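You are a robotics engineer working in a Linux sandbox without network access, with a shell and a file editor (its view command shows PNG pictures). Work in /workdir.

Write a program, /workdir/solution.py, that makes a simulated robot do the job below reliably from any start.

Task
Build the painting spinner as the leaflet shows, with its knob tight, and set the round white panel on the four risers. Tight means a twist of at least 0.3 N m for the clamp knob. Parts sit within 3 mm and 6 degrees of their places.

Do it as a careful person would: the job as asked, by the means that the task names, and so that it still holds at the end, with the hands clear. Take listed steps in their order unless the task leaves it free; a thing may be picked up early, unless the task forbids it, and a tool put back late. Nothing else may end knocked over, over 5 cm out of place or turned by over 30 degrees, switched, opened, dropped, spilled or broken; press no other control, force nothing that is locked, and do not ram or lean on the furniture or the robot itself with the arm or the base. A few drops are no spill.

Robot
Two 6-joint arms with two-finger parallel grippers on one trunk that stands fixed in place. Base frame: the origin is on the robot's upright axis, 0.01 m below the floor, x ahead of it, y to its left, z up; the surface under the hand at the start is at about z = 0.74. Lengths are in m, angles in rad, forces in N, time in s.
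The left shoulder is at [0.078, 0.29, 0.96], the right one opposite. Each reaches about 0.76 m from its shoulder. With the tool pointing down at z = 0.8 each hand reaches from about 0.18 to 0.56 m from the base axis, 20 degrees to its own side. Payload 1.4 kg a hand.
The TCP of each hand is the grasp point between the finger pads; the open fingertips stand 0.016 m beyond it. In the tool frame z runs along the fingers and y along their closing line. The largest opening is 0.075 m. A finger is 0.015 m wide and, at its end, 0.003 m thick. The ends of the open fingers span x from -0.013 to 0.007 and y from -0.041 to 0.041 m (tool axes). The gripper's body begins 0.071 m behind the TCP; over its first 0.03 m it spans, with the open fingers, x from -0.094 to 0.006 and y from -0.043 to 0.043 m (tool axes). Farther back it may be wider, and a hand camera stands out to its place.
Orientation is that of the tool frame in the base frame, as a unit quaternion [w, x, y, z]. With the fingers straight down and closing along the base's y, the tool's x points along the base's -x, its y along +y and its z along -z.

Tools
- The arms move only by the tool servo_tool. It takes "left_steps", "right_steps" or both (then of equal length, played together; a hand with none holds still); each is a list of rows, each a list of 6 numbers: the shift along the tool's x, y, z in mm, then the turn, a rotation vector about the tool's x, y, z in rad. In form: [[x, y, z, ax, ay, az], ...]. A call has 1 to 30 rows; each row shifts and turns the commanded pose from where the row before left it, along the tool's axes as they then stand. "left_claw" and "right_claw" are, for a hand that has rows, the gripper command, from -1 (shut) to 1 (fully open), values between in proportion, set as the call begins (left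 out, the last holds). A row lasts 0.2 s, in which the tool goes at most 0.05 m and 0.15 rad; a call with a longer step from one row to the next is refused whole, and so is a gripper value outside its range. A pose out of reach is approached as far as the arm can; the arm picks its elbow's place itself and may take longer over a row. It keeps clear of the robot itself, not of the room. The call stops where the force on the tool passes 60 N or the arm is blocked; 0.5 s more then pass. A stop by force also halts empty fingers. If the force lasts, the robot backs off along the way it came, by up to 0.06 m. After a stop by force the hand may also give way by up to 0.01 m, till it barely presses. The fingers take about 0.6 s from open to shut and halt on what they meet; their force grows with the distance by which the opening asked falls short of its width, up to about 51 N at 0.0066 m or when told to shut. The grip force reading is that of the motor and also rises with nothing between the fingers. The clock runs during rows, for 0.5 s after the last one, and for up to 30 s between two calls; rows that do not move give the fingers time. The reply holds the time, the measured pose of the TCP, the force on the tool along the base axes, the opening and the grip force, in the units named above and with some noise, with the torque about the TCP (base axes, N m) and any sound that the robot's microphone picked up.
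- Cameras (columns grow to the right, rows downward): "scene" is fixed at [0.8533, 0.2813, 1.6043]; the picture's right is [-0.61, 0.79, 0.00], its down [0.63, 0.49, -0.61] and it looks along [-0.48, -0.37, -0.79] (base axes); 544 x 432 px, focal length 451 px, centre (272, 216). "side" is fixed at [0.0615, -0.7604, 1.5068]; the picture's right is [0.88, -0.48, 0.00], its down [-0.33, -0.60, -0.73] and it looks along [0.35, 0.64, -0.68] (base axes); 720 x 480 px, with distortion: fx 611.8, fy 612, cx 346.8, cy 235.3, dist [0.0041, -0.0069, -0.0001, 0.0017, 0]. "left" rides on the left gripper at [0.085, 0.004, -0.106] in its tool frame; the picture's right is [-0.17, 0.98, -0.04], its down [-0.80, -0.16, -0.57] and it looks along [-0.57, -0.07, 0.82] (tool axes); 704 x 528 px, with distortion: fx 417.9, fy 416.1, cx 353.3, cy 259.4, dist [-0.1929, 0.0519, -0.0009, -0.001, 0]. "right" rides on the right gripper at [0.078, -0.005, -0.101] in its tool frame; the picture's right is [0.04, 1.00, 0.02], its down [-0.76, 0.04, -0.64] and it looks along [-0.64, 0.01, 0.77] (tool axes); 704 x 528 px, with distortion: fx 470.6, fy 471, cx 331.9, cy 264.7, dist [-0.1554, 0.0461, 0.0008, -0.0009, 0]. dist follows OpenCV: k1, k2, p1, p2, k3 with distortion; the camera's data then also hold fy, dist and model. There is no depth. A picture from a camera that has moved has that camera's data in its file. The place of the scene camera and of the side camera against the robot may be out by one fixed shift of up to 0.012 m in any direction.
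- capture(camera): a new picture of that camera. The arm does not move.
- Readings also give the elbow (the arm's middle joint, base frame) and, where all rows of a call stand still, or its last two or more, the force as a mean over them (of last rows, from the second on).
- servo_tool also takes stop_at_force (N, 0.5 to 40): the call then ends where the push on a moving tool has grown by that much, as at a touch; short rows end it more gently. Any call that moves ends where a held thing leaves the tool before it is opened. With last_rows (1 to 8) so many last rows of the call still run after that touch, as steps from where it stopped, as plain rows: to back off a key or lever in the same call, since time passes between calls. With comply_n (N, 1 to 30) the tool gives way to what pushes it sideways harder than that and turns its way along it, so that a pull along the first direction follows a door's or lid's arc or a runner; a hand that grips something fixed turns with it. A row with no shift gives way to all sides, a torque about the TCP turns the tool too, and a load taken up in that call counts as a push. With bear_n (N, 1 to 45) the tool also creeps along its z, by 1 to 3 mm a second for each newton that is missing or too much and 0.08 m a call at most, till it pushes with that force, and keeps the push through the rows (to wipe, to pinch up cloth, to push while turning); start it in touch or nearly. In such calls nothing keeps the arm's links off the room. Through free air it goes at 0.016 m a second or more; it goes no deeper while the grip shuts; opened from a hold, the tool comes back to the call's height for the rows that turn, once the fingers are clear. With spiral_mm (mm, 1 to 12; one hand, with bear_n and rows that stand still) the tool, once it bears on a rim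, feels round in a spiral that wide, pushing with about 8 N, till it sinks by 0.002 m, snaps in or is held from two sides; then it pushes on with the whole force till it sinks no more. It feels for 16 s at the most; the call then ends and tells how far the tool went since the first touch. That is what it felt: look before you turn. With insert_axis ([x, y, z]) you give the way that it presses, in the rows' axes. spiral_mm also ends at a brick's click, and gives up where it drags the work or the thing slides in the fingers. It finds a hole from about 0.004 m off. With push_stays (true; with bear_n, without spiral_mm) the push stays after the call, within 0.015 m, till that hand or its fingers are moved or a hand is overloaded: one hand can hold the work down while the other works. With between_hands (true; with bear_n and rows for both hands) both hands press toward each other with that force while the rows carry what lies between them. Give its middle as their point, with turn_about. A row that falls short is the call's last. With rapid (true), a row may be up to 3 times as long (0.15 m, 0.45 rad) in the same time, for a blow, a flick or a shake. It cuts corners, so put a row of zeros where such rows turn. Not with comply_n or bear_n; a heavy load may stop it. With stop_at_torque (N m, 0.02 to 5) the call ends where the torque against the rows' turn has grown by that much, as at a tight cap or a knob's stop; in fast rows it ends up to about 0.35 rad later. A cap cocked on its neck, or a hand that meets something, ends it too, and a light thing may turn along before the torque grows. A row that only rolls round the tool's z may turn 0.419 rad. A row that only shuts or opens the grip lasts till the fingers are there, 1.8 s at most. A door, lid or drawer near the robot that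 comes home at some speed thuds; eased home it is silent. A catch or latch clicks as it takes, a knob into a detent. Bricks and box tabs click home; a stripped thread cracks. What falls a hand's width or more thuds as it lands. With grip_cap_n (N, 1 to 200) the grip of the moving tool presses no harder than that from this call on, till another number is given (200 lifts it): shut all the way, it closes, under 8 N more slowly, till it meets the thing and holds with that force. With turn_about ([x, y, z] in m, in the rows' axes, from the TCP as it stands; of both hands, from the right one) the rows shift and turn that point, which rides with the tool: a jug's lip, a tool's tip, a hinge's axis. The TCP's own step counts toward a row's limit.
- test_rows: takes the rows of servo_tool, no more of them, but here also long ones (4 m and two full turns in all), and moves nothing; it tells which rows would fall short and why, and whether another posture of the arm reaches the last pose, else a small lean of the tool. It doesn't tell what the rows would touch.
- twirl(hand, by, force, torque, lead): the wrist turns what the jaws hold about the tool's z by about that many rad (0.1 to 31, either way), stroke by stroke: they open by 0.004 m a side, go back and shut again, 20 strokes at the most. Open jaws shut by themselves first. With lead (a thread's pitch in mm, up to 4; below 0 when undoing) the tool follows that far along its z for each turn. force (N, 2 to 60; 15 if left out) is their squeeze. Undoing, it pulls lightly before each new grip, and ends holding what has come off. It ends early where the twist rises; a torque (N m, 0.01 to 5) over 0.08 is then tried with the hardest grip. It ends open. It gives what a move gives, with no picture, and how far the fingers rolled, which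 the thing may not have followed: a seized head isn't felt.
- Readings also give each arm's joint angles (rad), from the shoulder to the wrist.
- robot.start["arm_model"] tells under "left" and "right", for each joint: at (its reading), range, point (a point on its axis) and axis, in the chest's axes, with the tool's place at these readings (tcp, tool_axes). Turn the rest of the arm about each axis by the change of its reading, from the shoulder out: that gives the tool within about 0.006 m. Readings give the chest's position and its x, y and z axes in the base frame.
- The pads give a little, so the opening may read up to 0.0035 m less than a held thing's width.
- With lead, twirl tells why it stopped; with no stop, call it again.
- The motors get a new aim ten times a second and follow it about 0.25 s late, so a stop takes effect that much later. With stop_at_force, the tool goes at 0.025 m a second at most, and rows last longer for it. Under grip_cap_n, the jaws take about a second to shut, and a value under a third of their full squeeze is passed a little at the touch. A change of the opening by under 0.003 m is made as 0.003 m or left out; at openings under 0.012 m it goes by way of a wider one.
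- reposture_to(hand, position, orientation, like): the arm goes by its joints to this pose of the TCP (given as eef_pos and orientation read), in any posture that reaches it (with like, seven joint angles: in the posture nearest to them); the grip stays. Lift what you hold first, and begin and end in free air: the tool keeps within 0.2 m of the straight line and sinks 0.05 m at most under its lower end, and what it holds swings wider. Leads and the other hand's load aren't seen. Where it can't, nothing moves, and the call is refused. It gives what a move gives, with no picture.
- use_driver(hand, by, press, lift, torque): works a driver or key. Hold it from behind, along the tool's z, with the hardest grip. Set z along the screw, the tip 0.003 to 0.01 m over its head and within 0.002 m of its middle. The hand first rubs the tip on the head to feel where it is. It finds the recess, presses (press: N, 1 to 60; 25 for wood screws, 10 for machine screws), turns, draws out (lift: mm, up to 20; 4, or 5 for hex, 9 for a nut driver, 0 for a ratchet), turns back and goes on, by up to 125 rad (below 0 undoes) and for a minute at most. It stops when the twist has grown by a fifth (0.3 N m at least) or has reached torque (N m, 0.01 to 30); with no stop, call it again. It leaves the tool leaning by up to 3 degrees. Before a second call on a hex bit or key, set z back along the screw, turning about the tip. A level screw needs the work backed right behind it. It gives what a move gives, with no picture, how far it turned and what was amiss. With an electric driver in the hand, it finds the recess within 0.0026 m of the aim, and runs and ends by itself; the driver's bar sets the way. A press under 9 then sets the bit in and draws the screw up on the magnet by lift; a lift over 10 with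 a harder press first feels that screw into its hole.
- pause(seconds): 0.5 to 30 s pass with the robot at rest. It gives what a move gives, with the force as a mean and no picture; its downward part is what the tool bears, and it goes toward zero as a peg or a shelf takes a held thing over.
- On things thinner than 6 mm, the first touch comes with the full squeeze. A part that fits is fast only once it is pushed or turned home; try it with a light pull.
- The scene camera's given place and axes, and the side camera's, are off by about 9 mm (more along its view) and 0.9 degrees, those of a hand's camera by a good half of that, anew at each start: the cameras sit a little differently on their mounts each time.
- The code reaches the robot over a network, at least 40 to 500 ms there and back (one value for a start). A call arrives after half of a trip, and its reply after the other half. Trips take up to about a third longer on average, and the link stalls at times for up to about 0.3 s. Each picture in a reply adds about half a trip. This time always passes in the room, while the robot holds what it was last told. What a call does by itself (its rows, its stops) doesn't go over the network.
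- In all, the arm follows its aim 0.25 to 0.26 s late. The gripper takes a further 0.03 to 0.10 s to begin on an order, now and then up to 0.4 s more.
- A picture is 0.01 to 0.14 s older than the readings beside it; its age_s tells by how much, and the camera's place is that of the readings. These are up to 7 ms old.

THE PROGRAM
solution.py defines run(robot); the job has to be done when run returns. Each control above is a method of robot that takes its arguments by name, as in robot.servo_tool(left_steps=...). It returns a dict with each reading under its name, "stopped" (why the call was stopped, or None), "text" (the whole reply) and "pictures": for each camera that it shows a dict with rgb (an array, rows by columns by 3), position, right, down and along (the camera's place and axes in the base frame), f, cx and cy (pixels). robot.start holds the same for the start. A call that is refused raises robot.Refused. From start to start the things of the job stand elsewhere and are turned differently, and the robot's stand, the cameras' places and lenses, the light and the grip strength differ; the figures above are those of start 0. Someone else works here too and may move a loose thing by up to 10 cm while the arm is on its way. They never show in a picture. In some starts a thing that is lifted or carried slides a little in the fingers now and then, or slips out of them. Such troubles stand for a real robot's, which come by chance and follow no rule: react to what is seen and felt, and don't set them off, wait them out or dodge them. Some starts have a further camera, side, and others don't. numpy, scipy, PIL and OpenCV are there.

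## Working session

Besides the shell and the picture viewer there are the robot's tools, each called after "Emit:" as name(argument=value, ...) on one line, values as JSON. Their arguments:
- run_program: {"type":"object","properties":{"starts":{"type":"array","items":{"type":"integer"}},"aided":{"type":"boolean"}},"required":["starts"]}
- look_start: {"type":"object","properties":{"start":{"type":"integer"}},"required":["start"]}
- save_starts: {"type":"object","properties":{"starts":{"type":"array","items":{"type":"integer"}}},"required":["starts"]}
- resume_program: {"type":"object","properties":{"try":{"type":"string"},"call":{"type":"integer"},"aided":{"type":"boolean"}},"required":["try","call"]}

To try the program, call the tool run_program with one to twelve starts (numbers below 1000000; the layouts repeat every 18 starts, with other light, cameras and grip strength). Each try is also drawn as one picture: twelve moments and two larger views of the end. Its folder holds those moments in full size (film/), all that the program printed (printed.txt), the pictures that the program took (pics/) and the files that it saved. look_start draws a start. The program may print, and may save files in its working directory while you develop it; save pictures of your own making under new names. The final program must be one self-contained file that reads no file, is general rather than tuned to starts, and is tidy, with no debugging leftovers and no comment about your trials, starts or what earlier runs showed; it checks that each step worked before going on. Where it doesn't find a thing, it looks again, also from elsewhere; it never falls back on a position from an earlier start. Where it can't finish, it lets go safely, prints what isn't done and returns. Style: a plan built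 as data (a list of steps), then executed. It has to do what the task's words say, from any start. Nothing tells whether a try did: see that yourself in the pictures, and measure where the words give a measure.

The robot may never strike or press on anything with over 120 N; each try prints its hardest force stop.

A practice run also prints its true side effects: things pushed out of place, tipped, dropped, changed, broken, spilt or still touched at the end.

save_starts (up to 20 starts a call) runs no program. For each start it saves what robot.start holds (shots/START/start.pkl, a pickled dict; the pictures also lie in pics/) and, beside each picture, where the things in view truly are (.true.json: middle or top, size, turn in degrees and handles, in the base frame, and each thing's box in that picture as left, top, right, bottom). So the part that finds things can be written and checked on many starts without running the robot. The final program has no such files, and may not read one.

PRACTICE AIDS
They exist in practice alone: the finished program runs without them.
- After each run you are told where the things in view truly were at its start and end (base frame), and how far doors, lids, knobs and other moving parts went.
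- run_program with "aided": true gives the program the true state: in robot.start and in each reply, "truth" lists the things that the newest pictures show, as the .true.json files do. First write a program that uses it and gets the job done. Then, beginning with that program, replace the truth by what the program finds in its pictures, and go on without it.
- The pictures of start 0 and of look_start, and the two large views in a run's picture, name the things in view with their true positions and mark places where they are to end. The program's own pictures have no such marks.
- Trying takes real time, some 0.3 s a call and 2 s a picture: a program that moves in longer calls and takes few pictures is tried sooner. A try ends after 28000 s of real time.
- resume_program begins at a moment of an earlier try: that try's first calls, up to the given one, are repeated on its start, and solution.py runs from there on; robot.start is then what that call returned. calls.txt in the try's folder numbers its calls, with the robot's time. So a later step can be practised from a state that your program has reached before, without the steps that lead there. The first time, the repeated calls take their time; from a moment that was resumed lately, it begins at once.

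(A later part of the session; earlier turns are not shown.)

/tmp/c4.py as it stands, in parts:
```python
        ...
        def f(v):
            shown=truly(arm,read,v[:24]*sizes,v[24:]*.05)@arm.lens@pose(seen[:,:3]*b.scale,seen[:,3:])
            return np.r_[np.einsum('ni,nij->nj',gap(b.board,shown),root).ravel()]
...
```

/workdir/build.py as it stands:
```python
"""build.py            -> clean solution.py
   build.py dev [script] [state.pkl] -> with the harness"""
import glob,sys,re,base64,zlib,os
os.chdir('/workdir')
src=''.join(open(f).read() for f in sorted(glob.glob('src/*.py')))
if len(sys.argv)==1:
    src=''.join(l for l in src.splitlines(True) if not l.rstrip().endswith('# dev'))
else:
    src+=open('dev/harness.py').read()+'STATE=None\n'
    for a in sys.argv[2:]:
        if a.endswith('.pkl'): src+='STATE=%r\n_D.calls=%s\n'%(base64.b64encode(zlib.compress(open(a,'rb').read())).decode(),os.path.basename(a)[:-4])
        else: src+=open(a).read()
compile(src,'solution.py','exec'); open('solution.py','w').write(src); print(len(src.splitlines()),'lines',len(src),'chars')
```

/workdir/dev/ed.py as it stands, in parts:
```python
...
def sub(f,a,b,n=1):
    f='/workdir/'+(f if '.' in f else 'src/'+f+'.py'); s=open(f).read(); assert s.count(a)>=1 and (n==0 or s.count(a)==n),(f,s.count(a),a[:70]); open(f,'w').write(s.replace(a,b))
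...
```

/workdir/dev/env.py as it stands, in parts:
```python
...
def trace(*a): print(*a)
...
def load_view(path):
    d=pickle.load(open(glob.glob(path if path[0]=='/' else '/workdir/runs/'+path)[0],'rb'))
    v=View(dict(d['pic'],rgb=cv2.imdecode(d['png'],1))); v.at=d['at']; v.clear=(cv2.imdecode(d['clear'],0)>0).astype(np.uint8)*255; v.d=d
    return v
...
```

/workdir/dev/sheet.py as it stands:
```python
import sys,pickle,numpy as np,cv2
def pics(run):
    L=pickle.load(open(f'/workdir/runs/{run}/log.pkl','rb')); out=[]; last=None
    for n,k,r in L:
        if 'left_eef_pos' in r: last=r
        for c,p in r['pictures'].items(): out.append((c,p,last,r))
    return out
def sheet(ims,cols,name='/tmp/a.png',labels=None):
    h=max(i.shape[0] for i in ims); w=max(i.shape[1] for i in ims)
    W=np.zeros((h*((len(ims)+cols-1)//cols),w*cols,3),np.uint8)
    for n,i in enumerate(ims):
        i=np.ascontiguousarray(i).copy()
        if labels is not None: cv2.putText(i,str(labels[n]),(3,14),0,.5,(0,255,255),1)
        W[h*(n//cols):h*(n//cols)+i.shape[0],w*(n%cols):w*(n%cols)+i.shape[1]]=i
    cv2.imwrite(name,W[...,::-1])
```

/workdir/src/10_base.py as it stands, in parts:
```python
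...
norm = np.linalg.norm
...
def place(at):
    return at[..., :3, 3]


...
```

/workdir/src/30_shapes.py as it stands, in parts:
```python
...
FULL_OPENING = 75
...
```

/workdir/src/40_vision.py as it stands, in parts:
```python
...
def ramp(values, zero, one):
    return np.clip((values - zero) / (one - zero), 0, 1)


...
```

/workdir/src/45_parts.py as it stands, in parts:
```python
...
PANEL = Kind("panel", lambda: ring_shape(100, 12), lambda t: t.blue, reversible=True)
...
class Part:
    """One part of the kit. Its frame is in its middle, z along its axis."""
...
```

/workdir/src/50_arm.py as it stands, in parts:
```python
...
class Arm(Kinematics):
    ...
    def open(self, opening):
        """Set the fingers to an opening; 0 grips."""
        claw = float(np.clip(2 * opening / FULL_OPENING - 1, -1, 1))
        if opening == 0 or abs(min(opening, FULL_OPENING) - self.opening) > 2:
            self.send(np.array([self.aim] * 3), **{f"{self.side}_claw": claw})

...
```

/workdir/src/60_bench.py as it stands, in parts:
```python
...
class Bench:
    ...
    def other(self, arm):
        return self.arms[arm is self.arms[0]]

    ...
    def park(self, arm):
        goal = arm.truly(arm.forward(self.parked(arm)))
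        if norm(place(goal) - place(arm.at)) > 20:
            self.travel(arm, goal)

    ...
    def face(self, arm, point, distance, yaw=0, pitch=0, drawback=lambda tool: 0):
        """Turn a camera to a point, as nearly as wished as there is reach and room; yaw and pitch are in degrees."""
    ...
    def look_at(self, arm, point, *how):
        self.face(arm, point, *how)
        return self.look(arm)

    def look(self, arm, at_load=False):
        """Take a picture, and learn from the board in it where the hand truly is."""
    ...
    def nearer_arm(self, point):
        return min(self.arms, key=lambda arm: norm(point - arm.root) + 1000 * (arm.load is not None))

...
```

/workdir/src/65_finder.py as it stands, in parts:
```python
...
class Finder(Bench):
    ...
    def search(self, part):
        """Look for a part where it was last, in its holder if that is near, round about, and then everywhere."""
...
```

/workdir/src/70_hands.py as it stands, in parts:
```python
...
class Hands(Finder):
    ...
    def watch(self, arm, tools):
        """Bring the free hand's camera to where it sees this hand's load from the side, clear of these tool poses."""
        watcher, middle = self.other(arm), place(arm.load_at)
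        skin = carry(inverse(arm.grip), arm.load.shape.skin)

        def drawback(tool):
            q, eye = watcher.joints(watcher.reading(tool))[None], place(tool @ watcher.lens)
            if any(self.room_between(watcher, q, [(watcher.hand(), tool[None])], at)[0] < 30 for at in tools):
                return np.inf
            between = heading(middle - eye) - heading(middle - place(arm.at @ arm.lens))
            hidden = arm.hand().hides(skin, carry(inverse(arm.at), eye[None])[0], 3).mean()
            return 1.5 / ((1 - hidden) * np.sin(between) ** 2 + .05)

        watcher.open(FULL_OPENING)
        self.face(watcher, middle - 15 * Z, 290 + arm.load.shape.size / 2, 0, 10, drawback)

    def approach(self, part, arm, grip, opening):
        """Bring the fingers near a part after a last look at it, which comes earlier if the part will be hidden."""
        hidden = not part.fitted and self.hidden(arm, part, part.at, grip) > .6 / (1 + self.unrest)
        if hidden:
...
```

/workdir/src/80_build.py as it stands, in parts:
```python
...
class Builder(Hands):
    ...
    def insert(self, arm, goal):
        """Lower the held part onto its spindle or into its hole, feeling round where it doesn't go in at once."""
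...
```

```bash
cd /workdir/dev && cat fits.py | head -20; cat v.py | head -30; ls ../runs/048_start240/views | tail -8; cat ../src/40_vision.py
```

```text
import sys,glob,cv2
from sheet import sheet
fs=sorted(glob.glob(glob.glob(f'/workdir/runs/{sys.argv[1]}*')[0]+'/fits/*.jpg'))
if len(sys.argv)>2:
    want=set()
    for a in sys.argv[2:]:
        x=[int(t) for t in a.split('-')]; want|=set(range(x[0],x[-1]+1))
    fs=[f for f in fs if int(f[-7:-4]) in want]
sheet([cv2.imread(f)[...,::-1] for f in fs],min(6,len(fs)))
"""v.py RUN call... : full views with the believed parts drawn -> /tmp/a.png"""
import sys; sys.path.insert(0,'/workdir/dev')
exec(open('/workdir/dev/env.py').read())
K={k.name:k for k in list(globals().values()) if isinstance(k,Kind)}
ims=[]
for c in sys.argv[2:]:
    plain=c.endswith('p'); c=int(c.rstrip('p'))
    v=load_view('%s/views/%04d.pkl'%(sys.argv[1],c)); s=v.d['scale']; items=[(board_shape().finished(s),v.d['board'])]
    for n,at,held in v.d['parts']:
        if held: at=v.at@inverse(v.d['lens'])@inverse(v.d['grip'])
        if at is not None: items.append((Part(K[n],s).shape,at,(255,0,0) if held else (0,255,0)))
    im=show(v,[] if plain else items)[::-1,::-1].copy(); cv2.putText(im,str(c),(5,20),0,.7,(255,255,0),2); ims.append(im)
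while len(ims)%2 and len(ims)>1: ims.append(0*ims[0])
cv2.imwrite('/tmp/a.png',np.vstack([np.hstack(ims[i:i+2]) for i in range(0,len(ims),2)])[...,::-1])
0706.pkl
0708.pkl
0710.pkl
0713.pkl
0723.pkl
0725.pkl
0739.pkl
0740.pkl

# ---------------------------------------------------------------- vision

def packed(image):
    """An image in whole 128ths, which halves the memory that it takes."""
    return np.rint(image * 128).astype(np.int16)


def unpacked(image):
    return image / np.float32(128) if image.dtype == np.int16 else image


def sample(image, pixels):
    """The image's values between its pixels."""
    flat = pixels.reshape(-1, 2).astype(np.float32)
    rows = np.resize(flat, (len(flat) // 1024 + 1, 1024, 2))
    values = unpacked(cv2.remap(image, rows, None, cv2.INTER_LINEAR))
    return values.reshape(-1, *image.shape[2:])[:len(flat)].reshape(pixels.shape[:-1] + image.shape[2:])


def in_batches(function, items):
    return np.concatenate([function(items[first:first + 500]) for first in range(0, len(items), 500)])


def blur(image, sigma):
    return cv2.GaussianBlur(image, (0, 0), sigma)


def ramp(values, zero, one):
    return np.clip((values - zero) / (one - zero), 0, 1)


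class View:
    """A picture, and the pose of the camera that took it."""

    def __init__(self, picture):
        self.focal = np.array([picture["f"], picture.get("fy", picture["f"])])
        self.centre = np.array([picture["cx"], picture["cy"]])
        self.dist = np.array(picture.get("dist", np.zeros(5)), float)
        at = pose(np.array(picture["position"]) * 1000)
        at[:3, :3] = np.array([picture["right"], picture["down"], picture["along"]]).T
        self.at = twist(untwist(at))
        image = blur(np.asarray(picture["rgb"], np.float32), .7)
        self.clear = np.zeros(image.shape[:2], np.uint8)
        self.clear[4:-4, 4:-4] = 255
        across, down = (cv2.Sobel(image, -1, *order) / 8 for order in ((1, 0), (0, 1)))
        a, b, c = dot(across, across), dot(across, down), dot(down, down)
        self.grain = float(np.sqrt(8 * np.percentile(a + c, 30) + 4))
        crest = cv2.dilate(a + c, np.ones((3, 3))) + self.grain ** 2
        slants = np.dstack([a - c, 2 * b]) / crest[..., None]
        self.colours, self.slants, self.soft_slants = packed(image), packed(slants), packed(blur(slants, 1.3))
        self.arm = self.read = self.tints = None

    @property
    def image(self):
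        return unpacked(self.colours)

    def pixels(self, points):
        """Where points in the camera's frame show."""
        flat = np.clip(points[..., :2] / np.maximum(points[..., 2:], 1), -1.6, 1.6)
        square = dot(flat, flat)[..., None]
        k1, k2, p1, p2 = self.dist[:4]
        bent = (flat * (1 + square * (k1 + k2 * square)) + (square + 2 * flat ** 2) * [p2, p1]
                + 2 * flat[..., :1] * flat[..., 1:] * [p1, p2])
        return bent * self.focal + self.centre

    def project(self, points):
        return self.pixels(carry(inverse(self.at), points))

    def shows(self, pixels):
        return sample(self.clear, pixels) > 252

    def clear_of(self, solids, margin=3):
        """Which pixels are left when these convex solids are masked out."""
        covered = np.zeros_like(self.clear)
        shares = np.linspace(0, 1, 7)[:, None, None, None]
        for corners in solids:
            points = carry(inverse(self.at), corners)
            if points[:, 2].min() < 150:
                points = (points + shares * (points[:, None] - points)).reshape(-1, 3)
            points = points[points[:, 2] > 25]
            if len(points) > 2:
                cv2.fillConvexPoly(covered, cv2.convexHull(self.pixels(points).round().astype(np.int32)), 255)
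        return self.clear & ~cv2.dilate(covered, np.ones((3, 3)), iterations=margin)

    def mask(self, shape, at):
        self.clear = self.clear_of(carry(at, corners) for corners in shape.solids)

    def outline(self, shape, at, others=()):
        """The shape's edge points in sight, their pixels and the edges' normals there."""
        eye = place(self.at)[None]
        points, runs = shape.outline(carry(inverse(at), eye)[0])
        world = carry(at, points)
        pixels = self.project(world)
        seen = self.shows(pixels)
        for other, where in others:
            sight = unit(world - eye)
            near = seen & (norm(np.cross(sight, place(where) - eye), axis=1) < other.size + 2)
            if near.any():
                back = inverse(where)
                seen[near] = ~other.hides(carry(back, world[near] - 3 * sight[near]), carry(back, eye)[0], .5)
        runs = unit(self.project(carry(at, points[seen] + .1 * runs[seen])) - pixels[seen])
        return points[seen], pixels[seen], runs[:, ::-1] * [1, -1]

    def edges(self, pixels, normals, reach):
        """The nearest edge along each normal, and how distinct it is (0 to 1)."""
        offsets = span(reach + 1, .5)
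        line = pixels[:, None] + offsets[:, None] * normals[:, None]
        aside = normals[:, None, ::-1] * [1, -1]
        colours = sum(sample(self.colours, line + step * aside) for step in (-1, 0, 1)) / 3
        change, offsets = norm(colours[:, 2:] - colours[:, :-2], axis=2), offsets[2:-2]
        before, here, after = change[:, :-2], change[:, 1:-1], change[:, 2:]
        distinct = here ** 2 / (here ** 2 + self.grain ** 2)
        merit = (here > before) * (here >= after) * here / (here + 2 * self.grain) * np.exp(-(offsets / reach) ** 2)
        best = np.arange(len(pixels)), merit.argmax(1)
        offset = offsets[best[1]] + .25 * (before - after)[best] / np.minimum((before - 2 * here + after)[best], -1e-6)
        found = merit[best] > 0
        return pixels + np.where(found, offset, 0)[:, None] * normals, found * distinct[best]

    def agreement(self, pixels, normals, slants=None):
        """How well the picture's edges run as these do, from -1 to 1."""
        doubled = np.c_[normals[:, 0] ** 2 - normals[:, 1] ** 2, 2 * normals[:, 0] * normals[:, 1]]
        return np.einsum("...ij,ij->...i", sample(self.slants if slants is None else slants, pixels), doubled)


def leeway(shifts, turns, frame=np.eye(4)):
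    """How far a pose may be off along and about (degrees) a frame's axes."""
    return np.kron(np.eye(2), frame[:3, :3]) * np.r_[np.ones(3) * shifts, np.ones(3) * turns * DEG]


def lever(pivot, at):
    """Turns a nudge of one pose into the nudge of another that is fixed to it."""
    matrix = np.eye(6)
    matrix[:3, 3:] = np.cross(np.eye(3), place(at) - place(pivot)).T
    return matrix


@dataclass
class Fit:
    at: np.ndarray
    score: float  # mean agreement of the edges in sight
    count: int  # number of edge points in sight
    witnesses: int  # number of pictures that agree
    certainty: np.ndarray  # information on a nudge of the pose

    @property
    def evidence(self):
        """The score, less what a few points may reach by chance."""
        return self.score - 2.5 / np.sqrt(self.count + 1)


def fit(views, shape, at, freedom, reaches=(3, 2, 1.5, 1.5), others=(), expected=None):
    """Pull a shape's edges onto the pictures' edges, within some freedom of the expected pose."""
    expected = at if expected is None else expected
    prior = np.linalg.inv(freedom @ freedom.T + 1e-10 * np.eye(6))
    small = np.array([.01] * 3 + [1e-4] * 3)
    for reach in reaches:
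        matches = []
        for view in views:
            points, pixels, normals = view.outline(shape, at, others)
            matches.append((view, points, normals, *view.edges(pixels, normals, reach)))
        for _ in range(3):
            trials = nudged(at, np.vstack([np.zeros(6), np.diag(small)]))
            certainty, pull = np.zeros((6, 6)), prior @ gap(expected, at)
            for view, points, normals, found, distinct in matches:
                misses = dot(view.project(carry(trials, points)) - found, normals)
                slopes = (misses[1:] - misses[0]) / small[:, None]
                weighted = slopes * distinct / (1 + (misses[0] * 2.5 / reach) ** 2) ** 2
                certainty += weighted @ slopes.T
                pull -= weighted @ misses[0]
            at = nudged(at, np.linalg.solve(certainty + prior, pull))
    marks = [view.agreement(*view.outline(shape, at, others)[1:]) for view in views]
    count, witnesses = sum(map(len, marks)), sum(mark.sum() > .2 * len(mark) + 8 for mark in marks)
    return Fit(at, float(sum(map(np.sum, marks)) / (count + 5)), count, witnesses, certainty)


def best_fit(views, shape, guesses, freedom, others=(), reaches=(6, 4, 3, 2, 1.5)):
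    """The best of the fits that start from several guesses; the first guess is preferred a little."""
    fits = [fit(views, shape, guess, freedom, reaches, others) for guess in guesses]
    return max(fits, key=lambda found: found.evidence + .02 * (found is fits[0]))


def rescored(views, shape, found, others):
    """A fit with the score that it gets where each picture may be a little off."""
    fits = []
    for view in views:
        guess = scan([view], shape, [found.at], level_shifts(3, 1), others)[0]
        fits.append(best_fit([view], shape, [found.at, guess], leeway(1.5, .1), others, (3, 2, 1.5)))
    scores, counts, witnesses = np.array([(each.score, each.count, each.witnesses) for each in fits]).T
    return replace(found, score=scores @ counts / (counts.sum() + 1), witnesses=witnesses.sum())


def runs_on(views, shape, found, others):
    """Whether a long shape fits about as well half its length on, as it does along an edge of the board."""
    fits = [fit(views, shape, found.at @ pose(sign * shape.size * X), leeway(1, .3), (2, 1.5), others)
            for sign in (-1, 1)]
    trace("  runs on", found.score, max(each.score * min(each.count / (found.count + 1), 1) for each in fits))  # dev
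    return any(each.score * min(each.count, found.count) > .7 * found.score * found.count for each in fits)


def scan(views, shape, poses, shifts, others=()):
    """Each pose under the shift that suits the pictures best, the best first."""
    results = []
    for at in poses:
        total, count = np.zeros(len(shifts)), 20
        for view in views:
            _, pixels, normals = view.outline(shape, at, others)
            moves = view.project(place(at) + shifts) - view.project(place(at)[None])
            total += in_batches(
                lambda some: view.agreement(pixels[::2] + some[:, None], normals[::2], view.soft_slants).sum(1), moves)
            count += len(pixels) / 2
        results.append((total.max() / count, pose(shifts[total.argmax()]) @ at))
    return [at for _, at in sorted(results, key=lambda result: -result[0])]


def blueness(view):
    image = view.image
    return (image[..., 2] - image[..., 0]) / (image.sum(2) + 12)


def spot_foot(views, height):
    """The likeliest place of the blue foot, and how much it stands out."""
    spots = grid(np.arange(250, 750, 8), np.arange(-450, 350, 8), [height])
    ring = level(np.arange(12) * np.pi / 6)
    merit = np.zeros(len(spots))
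    for view in views:
        inner, outer = (view.project(spots[:, None] + radius * ring) for radius in (40, 105))
        blue = blueness(view)
        step = sample(blue, inner) - np.percentile(sample(blue, outer), 75, axis=1)[:, None]
        merit += (np.clip(step / .15, -1, 1) * view.shows(inner)).mean(1).clip(0)
    return spots[merit.argmax()], merit.max()


def spot_board(view, at, scale, freedom):
    """The board's rough pose by its colours: bluer than the table, and less blue than its foot."""
    share = np.linspace(0, 1, 30)[:, None]
    top = grid(*zip(BOARD_LOW[:2], BOARD_HIGH[:2]), [0])[[0, 1, 3, 2]]
    sides = list(zip(top, np.roll(top, -1, 0)))
    ring = level(np.arange(50) * np.pi / 25)
    rim = scale * np.vstack([a + share * (b - a) for a, b in sides] + [FOOT_RADIUS * ring + 6 * Z])
    out = np.vstack([np.cross(Z, unit(b - a)) + 0 * share for a, b in sides] + [ring])
    blue, random = blur(blueness(view), 1.5), np.random.default_rng(0)
    mean, spread = np.zeros(6), np.eye(6)
    for apart in np.geomspace(30, 3, 12):
        draws = random.multivariate_normal(mean, spread, 500)
        poses = nudged(at, draws @ freedom.T)
        inner, outer = (view.project(carry(poses, rim + sign * apart * out)) for sign in (-1, 1))
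        step = np.tanh((sample(blue, inner) - sample(blue, outer)) / .08)
        merit = (step * (view.shows(inner) & view.shows(outer))).sum(1) - .3 * dot(draws, draws)
        best = draws[np.argsort(-merit)[:50]]
        mean, spread = best.mean(0), .75 * np.cov(best.T) + .25 * spread
    return nudged(at, freedom @ mean)


def fit_fingers(view, opening, tool):
    """The camera's pose on its gripper, from the outline of the fingers."""
    shape = hand_shape(opening)
    shape.faces = []
    shifts = grid(span(12, 1), span(12, 1), span(20, 1)) @ view.at[:3, :3].T
    points, _, normals = view.outline(shape, tool)
    dark = cv2.erode(view.image.max(2), np.ones((5, 5))) < 100
    points, slants = carry(tool, points[::2]), blur(unpacked(view.slants) * dark[..., None], 2)
    merit = in_batches(
        lambda some: view.agreement(view.project(points + some[:, None]), normals[::2], slants).sum(1), shifts)
    found = fit([view], shape, pose(shifts[merit.argmax()]) @ tool, leeway(5, .5), (5, 4, 3, 2, 2, 1.5))
    return inverse(found.at) @ view.at
```

```bash
cd /workdir/dev && cat > t_panel.py <<'E'
import sys; sys.path.insert(0,'/workdir/dev')
exec(open('/workdir/dev/env.py').read())
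vs=[load_view('048_start240/views/%04d.pkl'%c) for c in (723,725)]
s=vs[0].d['scale']; print(s)
p=Part(PANEL,s)
print(vs[0].d.keys())
E
python t_panel.py; python fits.py 048_start240 84-85; python v.py 048_start240 723 725; cp /tmp/a.png /tmp/b.png;  python fits.py 048_start240 84-85
```

```text
0.92815860315672
dict_keys(['pic', 'png', 'at', 'clear', 'board', 'scale', 'side', 'lens', 'read', 'grip', 'parts'])
```

View /tmp/b.png

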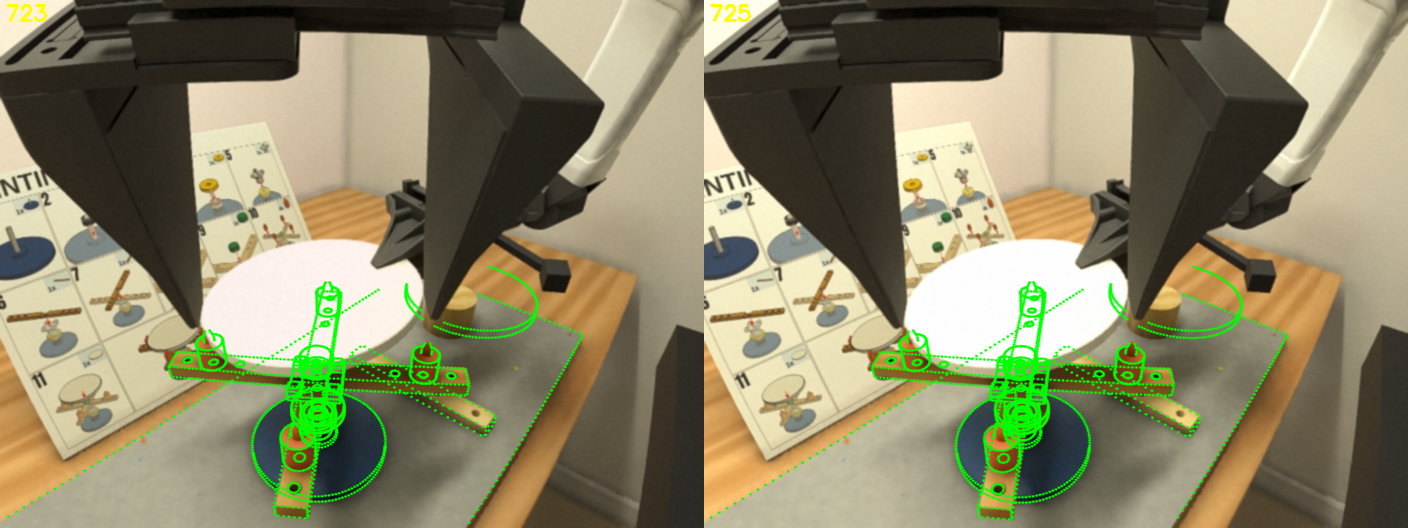

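View /tmp/a.png

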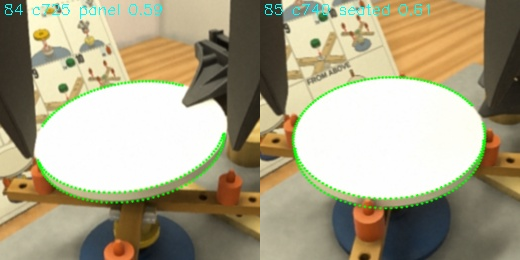

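```bash
cd /workdir && cat src/60_bench.py
```

```text
# ---------------------------------------------------------------- the bench

# First looks: a point on the board, the camera's distance, and the tool's yaw and pitch.
SURVEY = {
    "right": ((-20, 0, 380, 0, 0), (-20, -120, 330, 50, -10), (0, -320, 400, 40, 0), (0, -280, 350, 0, 0),
              (-20, -60, 300, -50, 10), (0, 0, 300, 0, 20), (0, 40, 280, 40, -10), (0, 160, 320, -20, 0),
              (0, 0, 280, -20, -20)),
    "left": ((-20, 100, 400, 0, 0), (0, 60, 320, -40, 10), (0, 120, 320, 50, 10), (0, 0, 330, 0, 20),
             (-110, 220, 300, 0, -10), (90, 250, 300, 0, -10), (90, 420, 300, -40, -10), (-110, 420, 300, -60, -10),
             (30, 480, 340, -80, -10), (-40, 470, 340, 0, -10)),
}


class Bench:
    """Where everything is, and how to move and look about among it."""

    TRUNK = trunk_shape()
    HAND_WOBBLE = leeway(.5, .15)  # what the arms' error model leaves unexplained
    BOARD_DOUBT = np.array([60, 60, 20, 1e-5, 1e-5, .2, .05])  # of its pose and the kit's scale

    def __init__(self, robot):
        self.robot = robot
        self.arms = [Arm(robot, side) for side in ("right", "left")]
        self.parts, self.sightings = [], []
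        self.surveyed = False
        self.put_board(pose((480, -120, 750)), .96)

    def put_board(self, at, scale):
        """Note the board's pose. The foot may slide, so it is a landmark only in the survey."""
        self.board, self.scale = at, scale
        self.board_shape = self.landmarks = board_shape().finished(scale)
        self.room_shape = room_shape(scale, clutter=0 if self.surveyed else 110)
        if not self.surveyed:
            self.landmarks = board_shape().join(foot_shape(), np.eye(4)).finished(scale)

    def on_board(self, point):
        return carry(self.board, self.scale * np.array([point], float))[0]

    def beyond_board(self, points):
        """How far points lie outside the board's edge."""
        local = (points - place(self.board)) @ self.board[:3, :3] / self.scale
        return np.maximum(BOARD_LOW - local, local - BOARD_HIGH)[..., :2].max(-1)

    def other(self, arm):
        return self.arms[arm is self.arms[0]]

    def things(self, without=()):
        """Shape and pose of the board and of the parts that lie about."""
        held = [arm.load for arm in self.arms]
        return [(self.board_shape, self.board)] + [
            (part.shape, part.at) for part in self.parts
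            if not part.lost and part not in held and part not in without]

    def in_sight(self, without=()):
        """Shape and pose of all that may hide a thing from a camera, the hands apart."""
        return self.things(without) + [
            (arm.load.shape, arm.load_at) for arm in self.arms if arm.load and arm.load not in without]

    # ---- moving

    def room_for(self, shape, poses, without=()):
        things = self.things(without) + [(self.room_shape, self.board)]
        return np.min([shape.apart(poses, *thing) for thing in things], axis=0)

    def room_at(self, arm, tools, opening=None, without=()):
        """The gap round the hand and the wrist at these tool poses."""
        hand, read = arm.hand(opening), arm.reading(tools)
        wrist = carry(tools @ inverse(read), arm.bones(arm.joints(read))[:, -3:])
        gaps = [shape.distance(carry(inverse(at), wrist)).min(1) - 42
                for shape, at in self.things() + [(self.room_shape, self.board)]]
        return np.min(gaps + [self.room_for(hand, tools, without), hand.apart(read, self.TRUNK, np.eye(4))], axis=0)

    def room_between(self, arm, q, shapes, other_at=None):
        """The gap to the other arm, for these joint angles and what the arm carries there."""
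        other = self.other(arm)
        other_at = other.at if other_at is None else other_at
        own, theirs = arm.bones(q), other.bones(other.joints(other.reading(other_at)))
        gaps = [norm(own[:, :, None] - theirs, axis=3).min((1, 2)) - 110,
                other.hand().distance(carry(inverse(other_at), own)).min(1) - 60]
        for shape, poses in shapes:
            gaps.append(shape.apart(poses, other.hand(), other_at, 50.) - 10)
            gaps.append(shape.distance(carry(inverse(poses), theirs)).min(1) - 60)
            if other.load:
                gaps.append(shape.apart(poses, other.load.shape, other_at @ inverse(other.grip)))
        return np.min(gaps, axis=0)

    def room_along(self, arm, start, goal):
        """The gap round the arm and its load on the way between two postures."""
        q = np.linspace(start, goal, 3 + int(np.abs((goal - start) * [30, 30, 25, 15, 15, 9]).max()))
        tools = nudged(arm.truly(arm.forward(q)), arm.trim)
        shapes = [(arm.hand(), tools)]
        if arm.load:
            shapes.append((arm.load.shape, tools @ inverse(arm.grip)))
        gaps = [self.room_at(arm, tools), self.room_between(arm, q, shapes)]
        return np.min(gaps + [self.room_for(*shape) for shape in shapes[1:]], axis=0)

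    def retreats(self, arm, read, sideways):
        """Chains of postures that lead up and away from a reading, at once or after a step to the side."""
        q, inward = arm.joints(read), -level(heading(place(read) - arm.root))
        shifts = np.array([[up * Z + back * inward] for up, back in ((50, 0), (60, 50), (120, 30), (150, 110))])
        reared = q - np.outer((10 * DEG, 22 * DEG), arm.signs[1] * np.eye(6)[1])
        tucked = np.r_[q[0], self.parked(arm)[1:5], q[5]]
        ways = list(arm.joints(pose(shifts) @ read))
        for far, direction in product((35, 70), level(np.arange(8) * 45 * DEG)) if sideways else ():
            ways.append(arm.joints(pose(far * direction + np.outer((5, 60, 110), Z)) @ read))
        ways = [way for way in ways if arm.slack(way).min() > .03]
        return [[q, *way] for way in ([], *ways, *reared[:, None], [tucked])]

    def parked(self, arm):
        yaw = np.sign(arm.root[1]) * 10 * DEG
        return arm.joints(pose(arm.root + 250 * level(yaw) + 70 * Z) @ pointing(yaw, 10 * DEG))

    def route(self, arm, read):
        """The shortest chain of postures to a reading that keeps well clear, or at least clear."""
        known = {}

        def is_clear(chain):
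            for a, b in zip(chain, chain[1:]):
                if (*a, *b) not in known:
                    known[(*a, *b)] = self.room_along(arm, a, b)
                gaps = known[(*a, *b)]
                needed, rise = margin, (1 if sideways else 4) * np.arange(len(gaps)) - 2
                if np.array_equal(a, starts[0][0]):
                    needed = np.minimum(needed, gaps[0] + rise)
                if np.array_equal(b, ends[0][0]):
                    needed = np.minimum(needed, gaps[-1] + rise[::-1])
                if (gaps < needed).any():
                    return False
            return True

        for margin, sideways in ((22, False), (12, False), (5, False), (14, True), (5, True)):
            starts, ends = self.retreats(arm, arm.aim, sideways), self.retreats(arm, read, sideways)
            pairs = [(out, back[::-1]) for out, back in product(starts, ends) if arm.slack(back[0]) > 0]
            pairs.sort(key=lambda pair: np.sqrt(norm(np.diff(pair[0] + pair[1], axis=0), axis=1)).sum())
            for out, back in pairs:
                if is_clear(out) and is_clear(back) and is_clear([out[-1], back[0]]):
                    return out[1:] + back
        raise NoWay(f"the {arm.side} arm has no clear way")

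    def travel(self, arm, goal):
        """Bring the tool to a pose, round whatever is in the way."""
        for q in self.route(arm, arm.reading(goal)):
            arm.swing(q)
        arm.allow_for_lag()

    def park(self, arm):
        goal = arm.truly(arm.forward(self.parked(arm)))
        if norm(place(goal) - place(arm.at)) > 20:
            self.travel(arm, goal)

    # ---- looking

    def face(self, arm, point, distance, yaw=0, pitch=0, drawback=lambda tool: 0):
        """Turn a camera to a point, as nearly as wished as there is reach and room; yaw and pitch are in degrees."""
        choices = grid(span(80, 20) * DEG, np.arange(-30, 41, 10) * DEG, distance * np.array([1, 1.2, 1.5, 2]))
        sight = unit(FINGER[2] + 8 * X - place(arm.lens))
        tools = (pose(point) @ pointing(heading(point - arm.root) + choices[:, 0], choices[:, 1])
                 @ pose(-place(arm.lens) - choices[:, 2:] * sight))
        costs = 3 * norm((choices - [yaw * DEG, pitch * DEG, distance]) * [1, 2, 1.5 / distance], axis=1)
        q = arm.joints(arm.reading(tools))
        costs[arm.slack(q) < .08] = np.inf
        extra = cache(lambda i: drawback(tools[i]) if self.room_along(arm, q[i], q[i]).min() >= 22 else np.inf)
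        for _ in range(6):
            index, _ = cheapest(costs, extra, len(q))
            if index:
                with suppress(NoWay):
                    return self.travel(arm, tools[index])
                costs[index] = np.inf
        raise NoWay(f"the {arm.side} arm can't get a view")

    def look_at(self, arm, point, *how):
        self.face(arm, point, *how)
        return self.look(arm)

    def look(self, arm, at_load=False):
        """Take a picture, and learn from the board in it where the hand truly is."""
        view = arm.picture()
        arm.trim = np.zeros(6)
        view.at = arm.at @ arm.lens
        for each in self.arms:
            view.mask(each.hand(), each.at)
            if each.load and not at_load:
                view.mask(each.load.shape, each.load_at)
        view.arm, view.read = arm, arm.read
        self.register(view)
        return view

    def fit_board(self, view, sway, others):
        """The board's pose in a picture, sought the more widely the less the arm is known and the worse it fits."""
        known = sum(sighting[0] is view.arm for sighting in self.sightings) >= 5
        freedom = sway @ leeway(3, .9) if known else sway @ leeway(12, 4) if self.sightings else leeway(22, [3, 3, 7])
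        fits = [fit([view], self.landmarks, self.board, freedom, (*wide, 4, 3, 2, 1.5), others)
                for wide in ((), (14, 10, 7))]
        if not known or max(found.score for found in fits) < .45:
            guess = spot_board(view, self.board, self.scale, freedom)
            expected = self.board if known else guess
            fits.append(fit([view], self.landmarks, guess, freedom, (6, 4, 3, 2, 1.5), others, expected))
        return max(fits, key=lambda each: each.score - .02 * norm(np.linalg.solve(freedom, gap(each.at, self.board))))

    def register(self, view):
        """Fit the board to a picture, and let that correct the arm's errors."""
        arm, others = view.arm, self.things()[1:]
        tool = view.at @ inverse(arm.lens)
        if arm.load:
            others.append((arm.load.shape, tool @ inverse(arm.grip)))
        found = self.fit_board(view, lever(tool, self.board), others)
        trim = np.zeros(6)
        if found.score > .4 and found.count > 30:
            certainty, wobble = found.certainty / 4, lever(tool, self.board) @ self.HAND_WOBBLE
            weight = np.linalg.solve(np.eye(6) + certainty @ wobble @ wobble.T, certainty)
            seen = untwist(inverse(view.at) @ found.at) / np.r_[[self.scale] * 3, 1, 1, 1]
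            self.sightings.append((arm, view.read, seen, np.linalg.cholesky(weight + 1e-6 * np.eye(6))))
            self.calibrate()
            shown = arm.truly(view.read) @ arm.lens @ pose(seen[:3] * self.scale, seen[3:])
            trim = self.HAND_WOBBLE @ wobble.T @ weight @ gap(self.board, shown)
        arm.trim = trim
        view.at = nudged(arm.truly(view.read), trim) @ arm.lens
        trace_view(self, view, found, gap(view.at @ inverse(arm.lens), tool))  # dev

    def explain(self, values, sizes, rounds):
        """Refine the arms' errors and the change of the board, given in units of their sizes; tells the misfit too."""
        for done in range(rounds):
            trials = (values + np.vstack([0 * values, 1e-3 * np.eye(len(values))]))[:, None] * sizes
            boards, scales, misses = nudged(self.board, trials[..., -7:-1]), self.scale + trials[..., -1:], []
            for arm, errors in zip(self.arms, np.split(trials[..., :-7], 2, -1)):
                own = [sighting[1:] for sighting in self.sightings if sighting[0] is arm]
                if own:
                    read, seen, root = map(np.array, zip(*own))
                    shown = arm.truly(read, errors) @ arm.lens @ pose(seen[:, :3] * scales, seen[:, 3:])
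                    misses.append(np.einsum("tni,nij->tnj", gap(boards, shown), root))
            misses = np.concatenate(misses, 1)
            doubts = 1 + dot(misses[0], misses[0]) / 25
            misfit = 25 * np.log(doubts).sum() + values @ values
            misses = (misses / np.sqrt(doubts)[:, None] if done else misses).reshape(len(trials), -1)
            slopes = (misses[1:] - misses[0]) / 1e-3
            values = values - np.linalg.solve(slopes @ slopes.T + np.eye(len(values)), slopes @ misses[0] + values)
        return misfit, values

    def calibrate(self, guesses=((0, 0),), rounds=3):
        """Find the arms' errors, the board's pose and the kit's scale that explain all sightings.

        Each guess shifts the two arms ahead to start with, and has to fit the better the larger it is.
        """
        count = len(Arm.ERROR_SIZE)
        sizes = np.r_[Arm.ERROR_SIZE, Arm.ERROR_SIZE, self.BOARD_DOUBT * (1e-4 if self.surveyed else 1)]
        starts = np.r_[self.arms[0].errors, self.arms[1].errors, np.zeros(7)] + np.zeros((len(guesses), 1))
        starts[:, [12, count + 12]] += guesses
        misfits, values = zip(*(self.explain(start / sizes, sizes, rounds) for start in starts))
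        values = values[np.argmin(misfits + norm(guesses, axis=1))]
        trace("  misfits", np.round(misfits)) if rounds > 3 else None  # dev
        self.arms[0].errors, self.arms[1].errors, change = np.split(values * sizes, [count, 2 * count])
        self.put_board(nudged(self.board, change[:6]), self.scale + change[6])

    def find_board(self):
        """Place the board roughly by its blue foot, in the first pictures or in further ones."""
        views = [View(picture) for picture in self.robot.start["pictures"].values()]
        for arm in self.arms:
            self.park(arm)
        for inward in (15, 35, 55, 0):
            spot, merit = spot_foot(views, place(self.board)[2])
            if merit > 1.4:
                return self.put_board(pose(spot), self.scale)
            for arm in self.arms:
                q = self.parked(arm)
                arm.swing(q - np.sign(arm.root[1]) * inward * DEG * np.eye(6)[0])
                views.append(arm.picture())
                arm.swing(q)
        raise Trouble("the spinner's foot is not to be seen")

    def look_round(self):
        """Pictures of the whole table from many sides."""
        views = []
        for arm in self.arms:
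            self.park(self.other(arm))
            for x, y, *how in SURVEY[arm.side]:
                views.append(self.look_at(arm, self.on_board((x, y, 0)), *how))
        return views

    def nearer_arm(self, point):
        return min(self.arms, key=lambda arm: norm(point - arm.root) + 1000 * (arm.load is not None))

    def look_from_sides(self, point, distance, pitch=0):
        """Pictures of a point from three sides."""
        arm = self.nearer_arm(point)
        self.park(self.other(arm))
        arm.open(FULL_OPENING)
        return [self.look_at(arm, point, distance, yaw, pitch) for yaw in (-40, 0, 40)]

    def survey(self):
        """Look over the table, and calibrate the arms by that."""
        self.find_board()
        views = self.look_round()
        self.calibrate(((0, 0), (15, 0), (-15, 0), (0, 15), (0, -15)), 10)
        for view in views:
            self.sightings = [sighting for sighting in self.sightings if sighting[1] is not view.read]
            view.at = view.arm.truly(view.read) @ view.arm.lens
            self.register(view)
        for arm in self.arms:
            arm.trim = np.zeros(6)
            if sum(sighting[0] is arm for sighting in self.sightings) < 5:
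                raise Trouble(f"the {arm.side} camera doesn't make out the board")
        self.surveyed = True
        self.put_board(self.board, self.scale)
        return views
```

```bash
cd /workdir/dev && cat > t_panel.py <<'E'
import sys,re; sys.path.insert(0,'/workdir/dev')
exec(open('/workdir/dev/env.py').read())
for run in sorted(glob.glob('/workdir/runs/04[58]_*')):
    L=[l for l in open(run+'/trace.txt') if 'panel panel' in l]
    if not L: continue
    c=int(L[-1].split()[0]); V=[f for f in sorted(glob.glob(run+'/views/*.pkl')) if int(f[-8:-4])<=c][-2:]
    ds=[pickle.load(open(f,'rb')) for f in V]
    foot=[at for n,at,h in ds[1]['parts'] if n=='foot'][0]
    rel=[place(d['at'])-place(foot)-135*Z for d in ds]
    ro=np.array(re.search(r"ro\((\S+) (\S+) (\S+)",L[-1]).groups(),float); hu=np.array(re.search(r"hu\((\S+) (\S+) (\S+)",L[-1]).groups(),float)
    est=np.array(re.search(r"n\d+ +\[ *(\S+) +(\S+) +(\S+?) *\]",L[-1]).groups(),float)
    print(run[-12:],rel[0].round(),rel[1].round(),'base %.0f'%norm(rel[0]-rel[1]),'err',((est-place(foot))-(ro-hu))[:2])
E
OMP_NUM_THREADS=1 python t_panel.py
```

```text
045_start216 [-277.  172.  149.] [-106.  314.  152.] base 223 err [ 0.38 -0.77]
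045_start217 [-251.  150.  203.] [-95. 278. 202.] base 202 err [ 0.12 -1.05]
045_start218 [-280.  164.  163.] [-109.  306.  163.] base 222 err [ 0.03 -0.79]
045_start219 [-256.  137.  207.] [-111.  270.  209.] base 196 err [ 0.84 -0.92]
045_start221 [-235.  176.  202.] [-234.  176.  202.] base 1 err [ 0.19 -1.19]
045_start222 [-173.  235.  206.] [-173.  234.  205.] base 2 err [ 0.85 -0.83]
045_start224 [-283.  157.  161.] [-118.  301.  160.] base 219 err [0.81 0.18]
045_start225 [-292.  155.  154.] [-124.  306.  152.] base 226 err [ 1.67 -1.14]
045_start230 [-221.  192.  203.] [-220.  192.  203.] base 1 err [-0.35 -0.77]
045_start232 [-270.  199.  138.] [-82. 325. 140.] base 227 err [ 0.81 -2.36]
048_start237 [-253.  142.  210.] [-104.  271.  209.] base 197 err [-0.23 -0.75]
048_start238 [-278.  118.  199.] [-137.  264.  200.] base 203 err [ 0.2  -1.38]
048_start240 [-195.  228.  195.] [-194.  227.  194.] base 2 err [ 3.73 -4.48]
048_start241 [-314.   76.  165.] [-93. 311. 165.] base 323 err [ 0.08 -0.45]
048_start243 [-289.  157.  158.] [-121.  305.  157.] base 224 err [ 0.44 -0.83]
048_start244 [-190.  207.  217.] [-191.  207.  217.] base 1 err [-0.58  0.05]
048_start245 [-257.  136.  206.] [-198.  212.  206.] base 97 err [ 1.31 -0.91]
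048_start246 [-308.  114.  149.] [-165.  286.  148.] base 224 err [0.3  0.34]
048_start247 [-321.   26.  166.] [-138.  291.  166.] base 322 err [0.4  0.22]
048_start249 [-264.  122.  207.] [-127.  263.  206.] base 197 err [ 0.03 -0.03]
048_start251 [-269.  200.  149.] [-80. 325. 148.] base 226 err [ 1.03 -1.31]
048_start256 [-274.  121.  203.] [-214.  208.  201.] base 106 err [-0.68 -2.64]
```

```bash
cd /workdir && grep -n "look_from_sides\|look_at(" src/*.py && cat dev/ed.py && cat > /tmp/e.py <<'E'
exec(open('/workdir/dev/ed.py').read())
sub('60_bench','''    def look_from_sides(self, point, distance, pitch=0):
        """Pictures of a point from three sides."""
        arm = self.nearer_arm(point)
        self.park(self.other(arm))
        arm.open(FULL_OPENING)
        return [self.look_at(arm, point, distance, yaw, pitch) for yaw in (-40, 0, 40)]
''','''    def look_from(self, arm, point, distance, yaws, pitch, at_load=False):
        """Pictures of a point from about these yaws, but not twice from the same place."""
        def sameness(tool):
            return sum(5 * ramp(norm(place(tool @ arm.lens) - place(view.at)), 90, 0) for view in views)

        arm.open(FULL_OPENING)
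        views = []
        for yaw in yaws:
            self.face(arm, point, distance, yaw, pitch, sameness)
            views.append(self.look(arm, at_load))
        return views

    def look_from_sides(self, point, distance, pitch=0):
        """Pictures of a point from three sides."""
        arm = self.nearer_arm(point)
        self.park(self.other(arm))
        return self.look_from(arm, point, distance, (-40, 0, 40), pitch)
''')
sub('80_build','''        watcher.open(FULL_OPENING)
        views = []
        for yaw in (30, -30):
            self.face(watcher, place(seat), 380, yaw, 10)
            views.append(self.look(watcher, at_load=True))
''','''        views = self.look_from(watcher, place(seat), 380, (30, -30), 10, at_load=True)
''')
E
python /tmp/e.py && ls runs/048_start240/states runs/045_start222/states && python build.py dev runs/048_start240/states/687.pkl
```

```text
src/60_bench.py:173:    def look_at(self, arm, point, *how):
src/60_bench.py:278:                views.append(self.look_at(arm, self.on_board((x, y, 0)), *how))
src/60_bench.py:284:    def look_from_sides(self, point, distance, pitch=0):
src/60_bench.py:289:        return [self.look_at(arm, point, distance, yaw, pitch) for yaw in (-40, 0, 40)]
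src/65_finder.py:143:                views = views + self.look_from_sides(place(found.at), 230 + part.shape.size)
src/65_finder.py:171:            views = self.look_from_sides(point, 260 + part.shape.size)
src/70_hands.py:259:            self.refresh(part, self.look_from_sides(place(part.at), 260 + part.shape.size))
src/80_build.py:110:        views = self.look_from_sides(place(self.board if foot.lost else foot.at) + 30 * Z, 330)
src/80_build.py:123:        views = self.look_from_sides(place(foot.at) + 30 * Z, 330)
src/80_build.py:566:        if panel.lost or not self.confirm(panel, self.look_from_sides(place(panel.at), 350), panel.at, 12):
import re
def sub(f,a,b,n=1):
    f='/workdir/'+(f if '.' in f else 'src/'+f+'.py'); s=open(f).read(); assert s.count(a)>=1 and (n==0 or s.count(a)==n),(f,s.count(a),a[:70]); open(f,'w').write(s.replace(a,b))
def method(f,name,new):
    """replace a def (with its decorators) by new text"""
    f='/workdir/'+(f if '.' in f else 'src/'+f+'.py'); s=open(f).read()
    m=list(re.finditer(r'^( *)(@\w+\n\1)?def %s\('%name,s,re.M)); assert len(m)==1,(f,name,len(m)); m=m[0]; ind=len(m.group(1))
    e=re.compile(r'\n+(?= {0,%d}\S)'%ind).search(s,m.end()); end=e.start() if e else len(s.rstrip('\n'))
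    new=new.strip('\n')
    open(f,'w').write(s[:m.start()]+new+s[end:] if new else s[:m.start()].rstrip('\n')+s[end:])
runs/045_start222/states:
152.pkl
186.pkl
220.pkl
254.pkl
300.pkl
329.pkl
484.pkl
50.pkl
515.pkl
546.pkl
578.pkl
609.pkl
618.pkl
655.pkl
85.pkl

runs/048_start240/states:
162.pkl
193.pkl
227.pkl
260.pkl
351.pkl
389.pkl
50.pkl
543.pkl
572.pkl
603.pkl
648.pkl
678.pkl
687.pkl
696.pkl
740.pkl
97.pkl
2753 lines 316380 chars
```

Emit:
resume_program(try="048_start240", call=687, aided=true)

```text
start 240: the program ran to its end; ended at 1476 s after 40 calls; force stops 0; side effects: none; picture: runs/049_start240/film.png
truly, at the start (base frame, m): spacer collar middle [0.569, 0.182, 0.749], turned 20.0 degrees; ball bearing middle [0.635, 0.103, 0.743], turned -57.0 degrees; drip shield middle [0.436, 0.243, 0.746], turned -17.0 degrees; spinner hub middle [0.577, 0.236, 0.77], turned 156.0 degrees; wide washer middle [0.443, 0.109, 0.756], turned -116.0 degrees; spinner arm middle [0.45, -0.04, 0.748], turned -179.0 degrees; spinner arm middle [0.479, 0.026, 0.748], turned -7.0 degrees; panel riser middle [0.335, -0.277, 0.769], turned 143.0 degrees; panel riser middle [0.386, -0.282, 0.769], turned -147.0 degrees; panel riser middle [0.437, -0.286, 0.769], turned -39.0 degrees; panel riser middle [0.488, -0.29, 0.769], turned -157.0 degrees; round painting panel middle [0.417, -0.446, 0.798], turned -71.0 degrees; clamp knob middle [0.305, -0.157, 0.749], turned -161.0 degrees; spinner foot middle [0.457, -0.152, 0.782], turned -95.0 degrees; spinner work board middle [0.448, -0.152, 0.76], turned -95.0 degrees
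truly, at the end (base frame, m): spacer collar middle [0.458, -0.153, 0.771], turned -87.0 degrees; ball bearing middle [0.458, -0.153, 0.784], turned -27.0 degrees; drip shield middle [0.458, -0.153, 0.794], turned -133.0 degrees; spinner hub middle [0.457, -0.153, 0.828], turned 121.0 degrees; wide washer middle [0.458, -0.153, 0.849], turned -175.0 degrees; spinner arm middle [0.458, -0.153, 0.841], turned -148.0 degrees; spinner arm middle [0.457, -0.153, 0.841], turned -58.0 degrees; panel riser middle [0.541, -0.101, 0.86], turned 133.0 degrees; panel riser middle [0.51, -0.236, 0.861], turned 20.0 degrees; panel riser middle [0.406, -0.069, 0.861], turned 99.0 degrees; panel riser middle [0.374, -0.204, 0.861], turned 173.0 degrees; round painting panel middle [0.456, -0.152, 0.877], turned -47.0 degrees; clamp knob middle [0.458, -0.153, 0.858], turned -149.0 degrees; spinner work board middle [0.448, -0.152, 0.76], turned -95.0 degrees; spinner foot middle [0.458, -0.153, 0.782], turned -95.0 degrees
```

```bash
cd /workdir && W=170 dev/tr 049_start240 | grep -E "^[0-9]+ (down|low|hover ro)|panel" ; sed -i 's#04\[58\]_\*#049_*#' dev/t_panel.py; OMP_NUM_THREADS=1 python dev/t_panel.py; cat src/65_finder.py | sed -n 100,192p
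```

```text
693 fit#1 confirm panel sc .74 n573 [407.4 -452.2 807.] tilt .0 [.07 .17 .01] [.74]
693 take panel 1.80 9.00 ro(417 -446 798 y-71 t0)
696 fit#2 confirm panel sc .27 n123 [407.7 -452.5 807.1] tilt .2 [.32 -.28 .1] [.25]
701 panel held 10.90 ro(416 -444 836 y-69 t8) [407.77 -452.84 844.8] 8.42
708 fit#3 panel panel sc .61 n296 [459.6 -168. 931.1] tilt 6.7 [-.04 -3.07 -.58 -.28 -.04 0.] ['ro(467 -159 924 y-48 t7)' 'hu(458 -152 828 y121 t0)']
712 hover ro(458 -150 903 y-47 t8) hu(458 -152 828 y121 t0)
718 down ro(458 -149 884 y-47 t8) hu(458 -152 828 y121 t2)
720 low ro(456 -152 877 y-47 t0) hu(457 -153 828 y121 t0)
724 fit#4 seated panel sc .54 n303 [448.9 -160.1 885.1] tilt .0 [-1.38 .63 .15 .01 -.03 0.] ['pa(456 -152 877 y-47 t0)']
724 CHECKPOINT lay the panel on the risers wall 2246 cpu 12 rss 155
049_start240 [-195.  229.  194.] [-118.  315.  140.] base 127 err [ 0.2 -0.8]
        fits = []
        for height, (poses, freedom, favour) in product(self.floors_at(part, point), choices):
            poses = part.resting(pose(point) @ poses, height)
            guesses = scan(views[:3 if odd else 5], part.shape, poses, level_shifts(22, 2), others[:1])
            for guess in guesses[:12 if odd else 3]:
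                found = fit(views, part.shape, guess, freedom, (8, 6) * odd + (4, 3, 2, 1.5), others)
                if not any(part.shape.cuts_into(raised(found.at, 1.5), *thing) for thing in others):
                    fits.append(((found.score * favour - .2) * np.sqrt(found.count), found))
        for _, found in sorted(fits, key=lambda pair: -pair[0])[:3]:
            if not (part.kind is ARM and runs_on(views, part.shape, found, others)):
                return rescored(views, part.shape, found, others)
        return None

    def spot(self, part, views, examined):
        """The best fit of a part anywhere in some pictures, or None, and whether it leaves no doubt.

        Poor fits don't count at the points that have been examined closely.
        """
        best, most, sure = None, 0, False
        for odd, sign in product((False, True), (self.holes, self.contrast) if part.kind is ARM else (self.contrast,)):
            for point, yaw, merit in [] if sure else self.likely_spots(part, views, sign, 3 if odd else 6):
                found = merit / 2 + .65 > most and self.locate(part, views, point, yaw, odd)
                trace("  spot", part.kind.name, odd, point.round(), float(merit), found and (round(found.evidence, 2), found.count, int(found.witnesses)))  # dev
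                if found and (found.evidence > .27 or not is_among(found.at, examined)):
                    worth = found.evidence + min(merit / 2, found.evidence) + .05 * min(found.witnesses, 3)
                    if worth > most:
                        best, most, sure = found, worth, worth > .62 and found.evidence > .3 and found.witnesses >= 3
        return best, sure

    def seek(self, part, views, last_chance=True):
        """Find a part in some pictures, with a closer look at what they leave in doubt; tells whether it was found."""
        examined = []
        while True:
            found, sure = self.spot(part, views, examined)
            seen_closely = found and is_among(found.at, examined)
            if sure or seen_closely and last_chance:
                part.at, part.lost = found.at, False
                trace_fit("found", self.views_of(part, place(found.at), views)[:1], part, found, sure, [true_of(part.kind.name.split()[-1], found.at)])  # dev
                return True
            if not found or seen_closely or len(examined) > 3 * last_chance:
                return False
            examined.append(place(found.at))
            with suppress(NoWay):
                views = views + self.look_from_sides(place(found.at), 230 + part.shape.size)

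    def confirm(self, part, views, guess, reach=6):
        """See whether a part lies about where it is expected, and note exactly where; tells whether it does."""
        views, others = self.views_of(part, place(guess), views), self.in_sight([part])
        if not views:
            return False
        near, far = (scan(views, part.shape, [guess], level_shifts(most, 1), others)[0] for most in (reach, 35))
        slant = .1 if abs(guess[2, 2]) > .995 else .5
        freedom = leeway([3, 3, .1], [slant, slant, 3])
        found, rival = (best_fit(views, part.shape, starts, freedom, others, (4, 3, 2, 1.5))
                        for starts in ([near], [far, *part.lookalikes(near)]))
        trace_fit("confirm", views[:1], part, found, gap(found.at, guess)[:3], rival.score)  # dev
        least = .08 if part.kind is WASHER and len(views) == 1 else .18  # the washer is as grey as the board
        if found.score - 1 / np.sqrt(found.count + 1) < least:
            return False
        if rival.evidence > found.evidence + .1:
            if norm(place(rival.at) - place(guess)) > reach + 2:
                return False
            found = rival
        part.at, part.lost = found.at, False
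        return True

    def search(self, part):
        """Look for a part where it was last, in its holder if that is near, round about, and then everywhere."""
        part.lost = True
        if part.at is not None:
            point = np.r_[place(part.at)[:2], self.floors(part)[2]]
            views = self.look_from_sides(point, 260 + part.shape.size)
            if part.home is not None and norm((place(part.home) - point)[:2]) < 80:
                self.confirm(part, views, part.home)
            if not part.lost or self.seek(part, views, last_chance=False):
                return
        views = self.look_round()
        if not (part.home is not None and self.confirm(part, views, part.home) or self.seek(part, views)):
            raise Trouble(f"the {part.kind.name} is not to be seen")

    def take_stock(self):
        """Find the board and all parts of the kit; those that come in holders are sought there first."""
        self.parts = []
        views = self.survey()
        for kind, home in ((FOOT, 0 * Z), *((RISER, hole) for hole in RACK_HOLES), (WASHER, WASHER_PEG)):
            part = Part(kind, self.scale)
            part.home = self.board @ pose(self.scale * home + part.height / 2 * Z)
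            self.parts.append(part)
            self.confirm(part, views, part.home)
        self.parts += [Part(kind, self.scale) for kind in (PANEL, KNOB, SHIELD, BEARING, ARM, ARM, HUB, COLLAR)]
        for part in sorted(self.parts, key=lambda part: part.kind is WASHER):
            if part.lost:
                self.seek(part, views)
```

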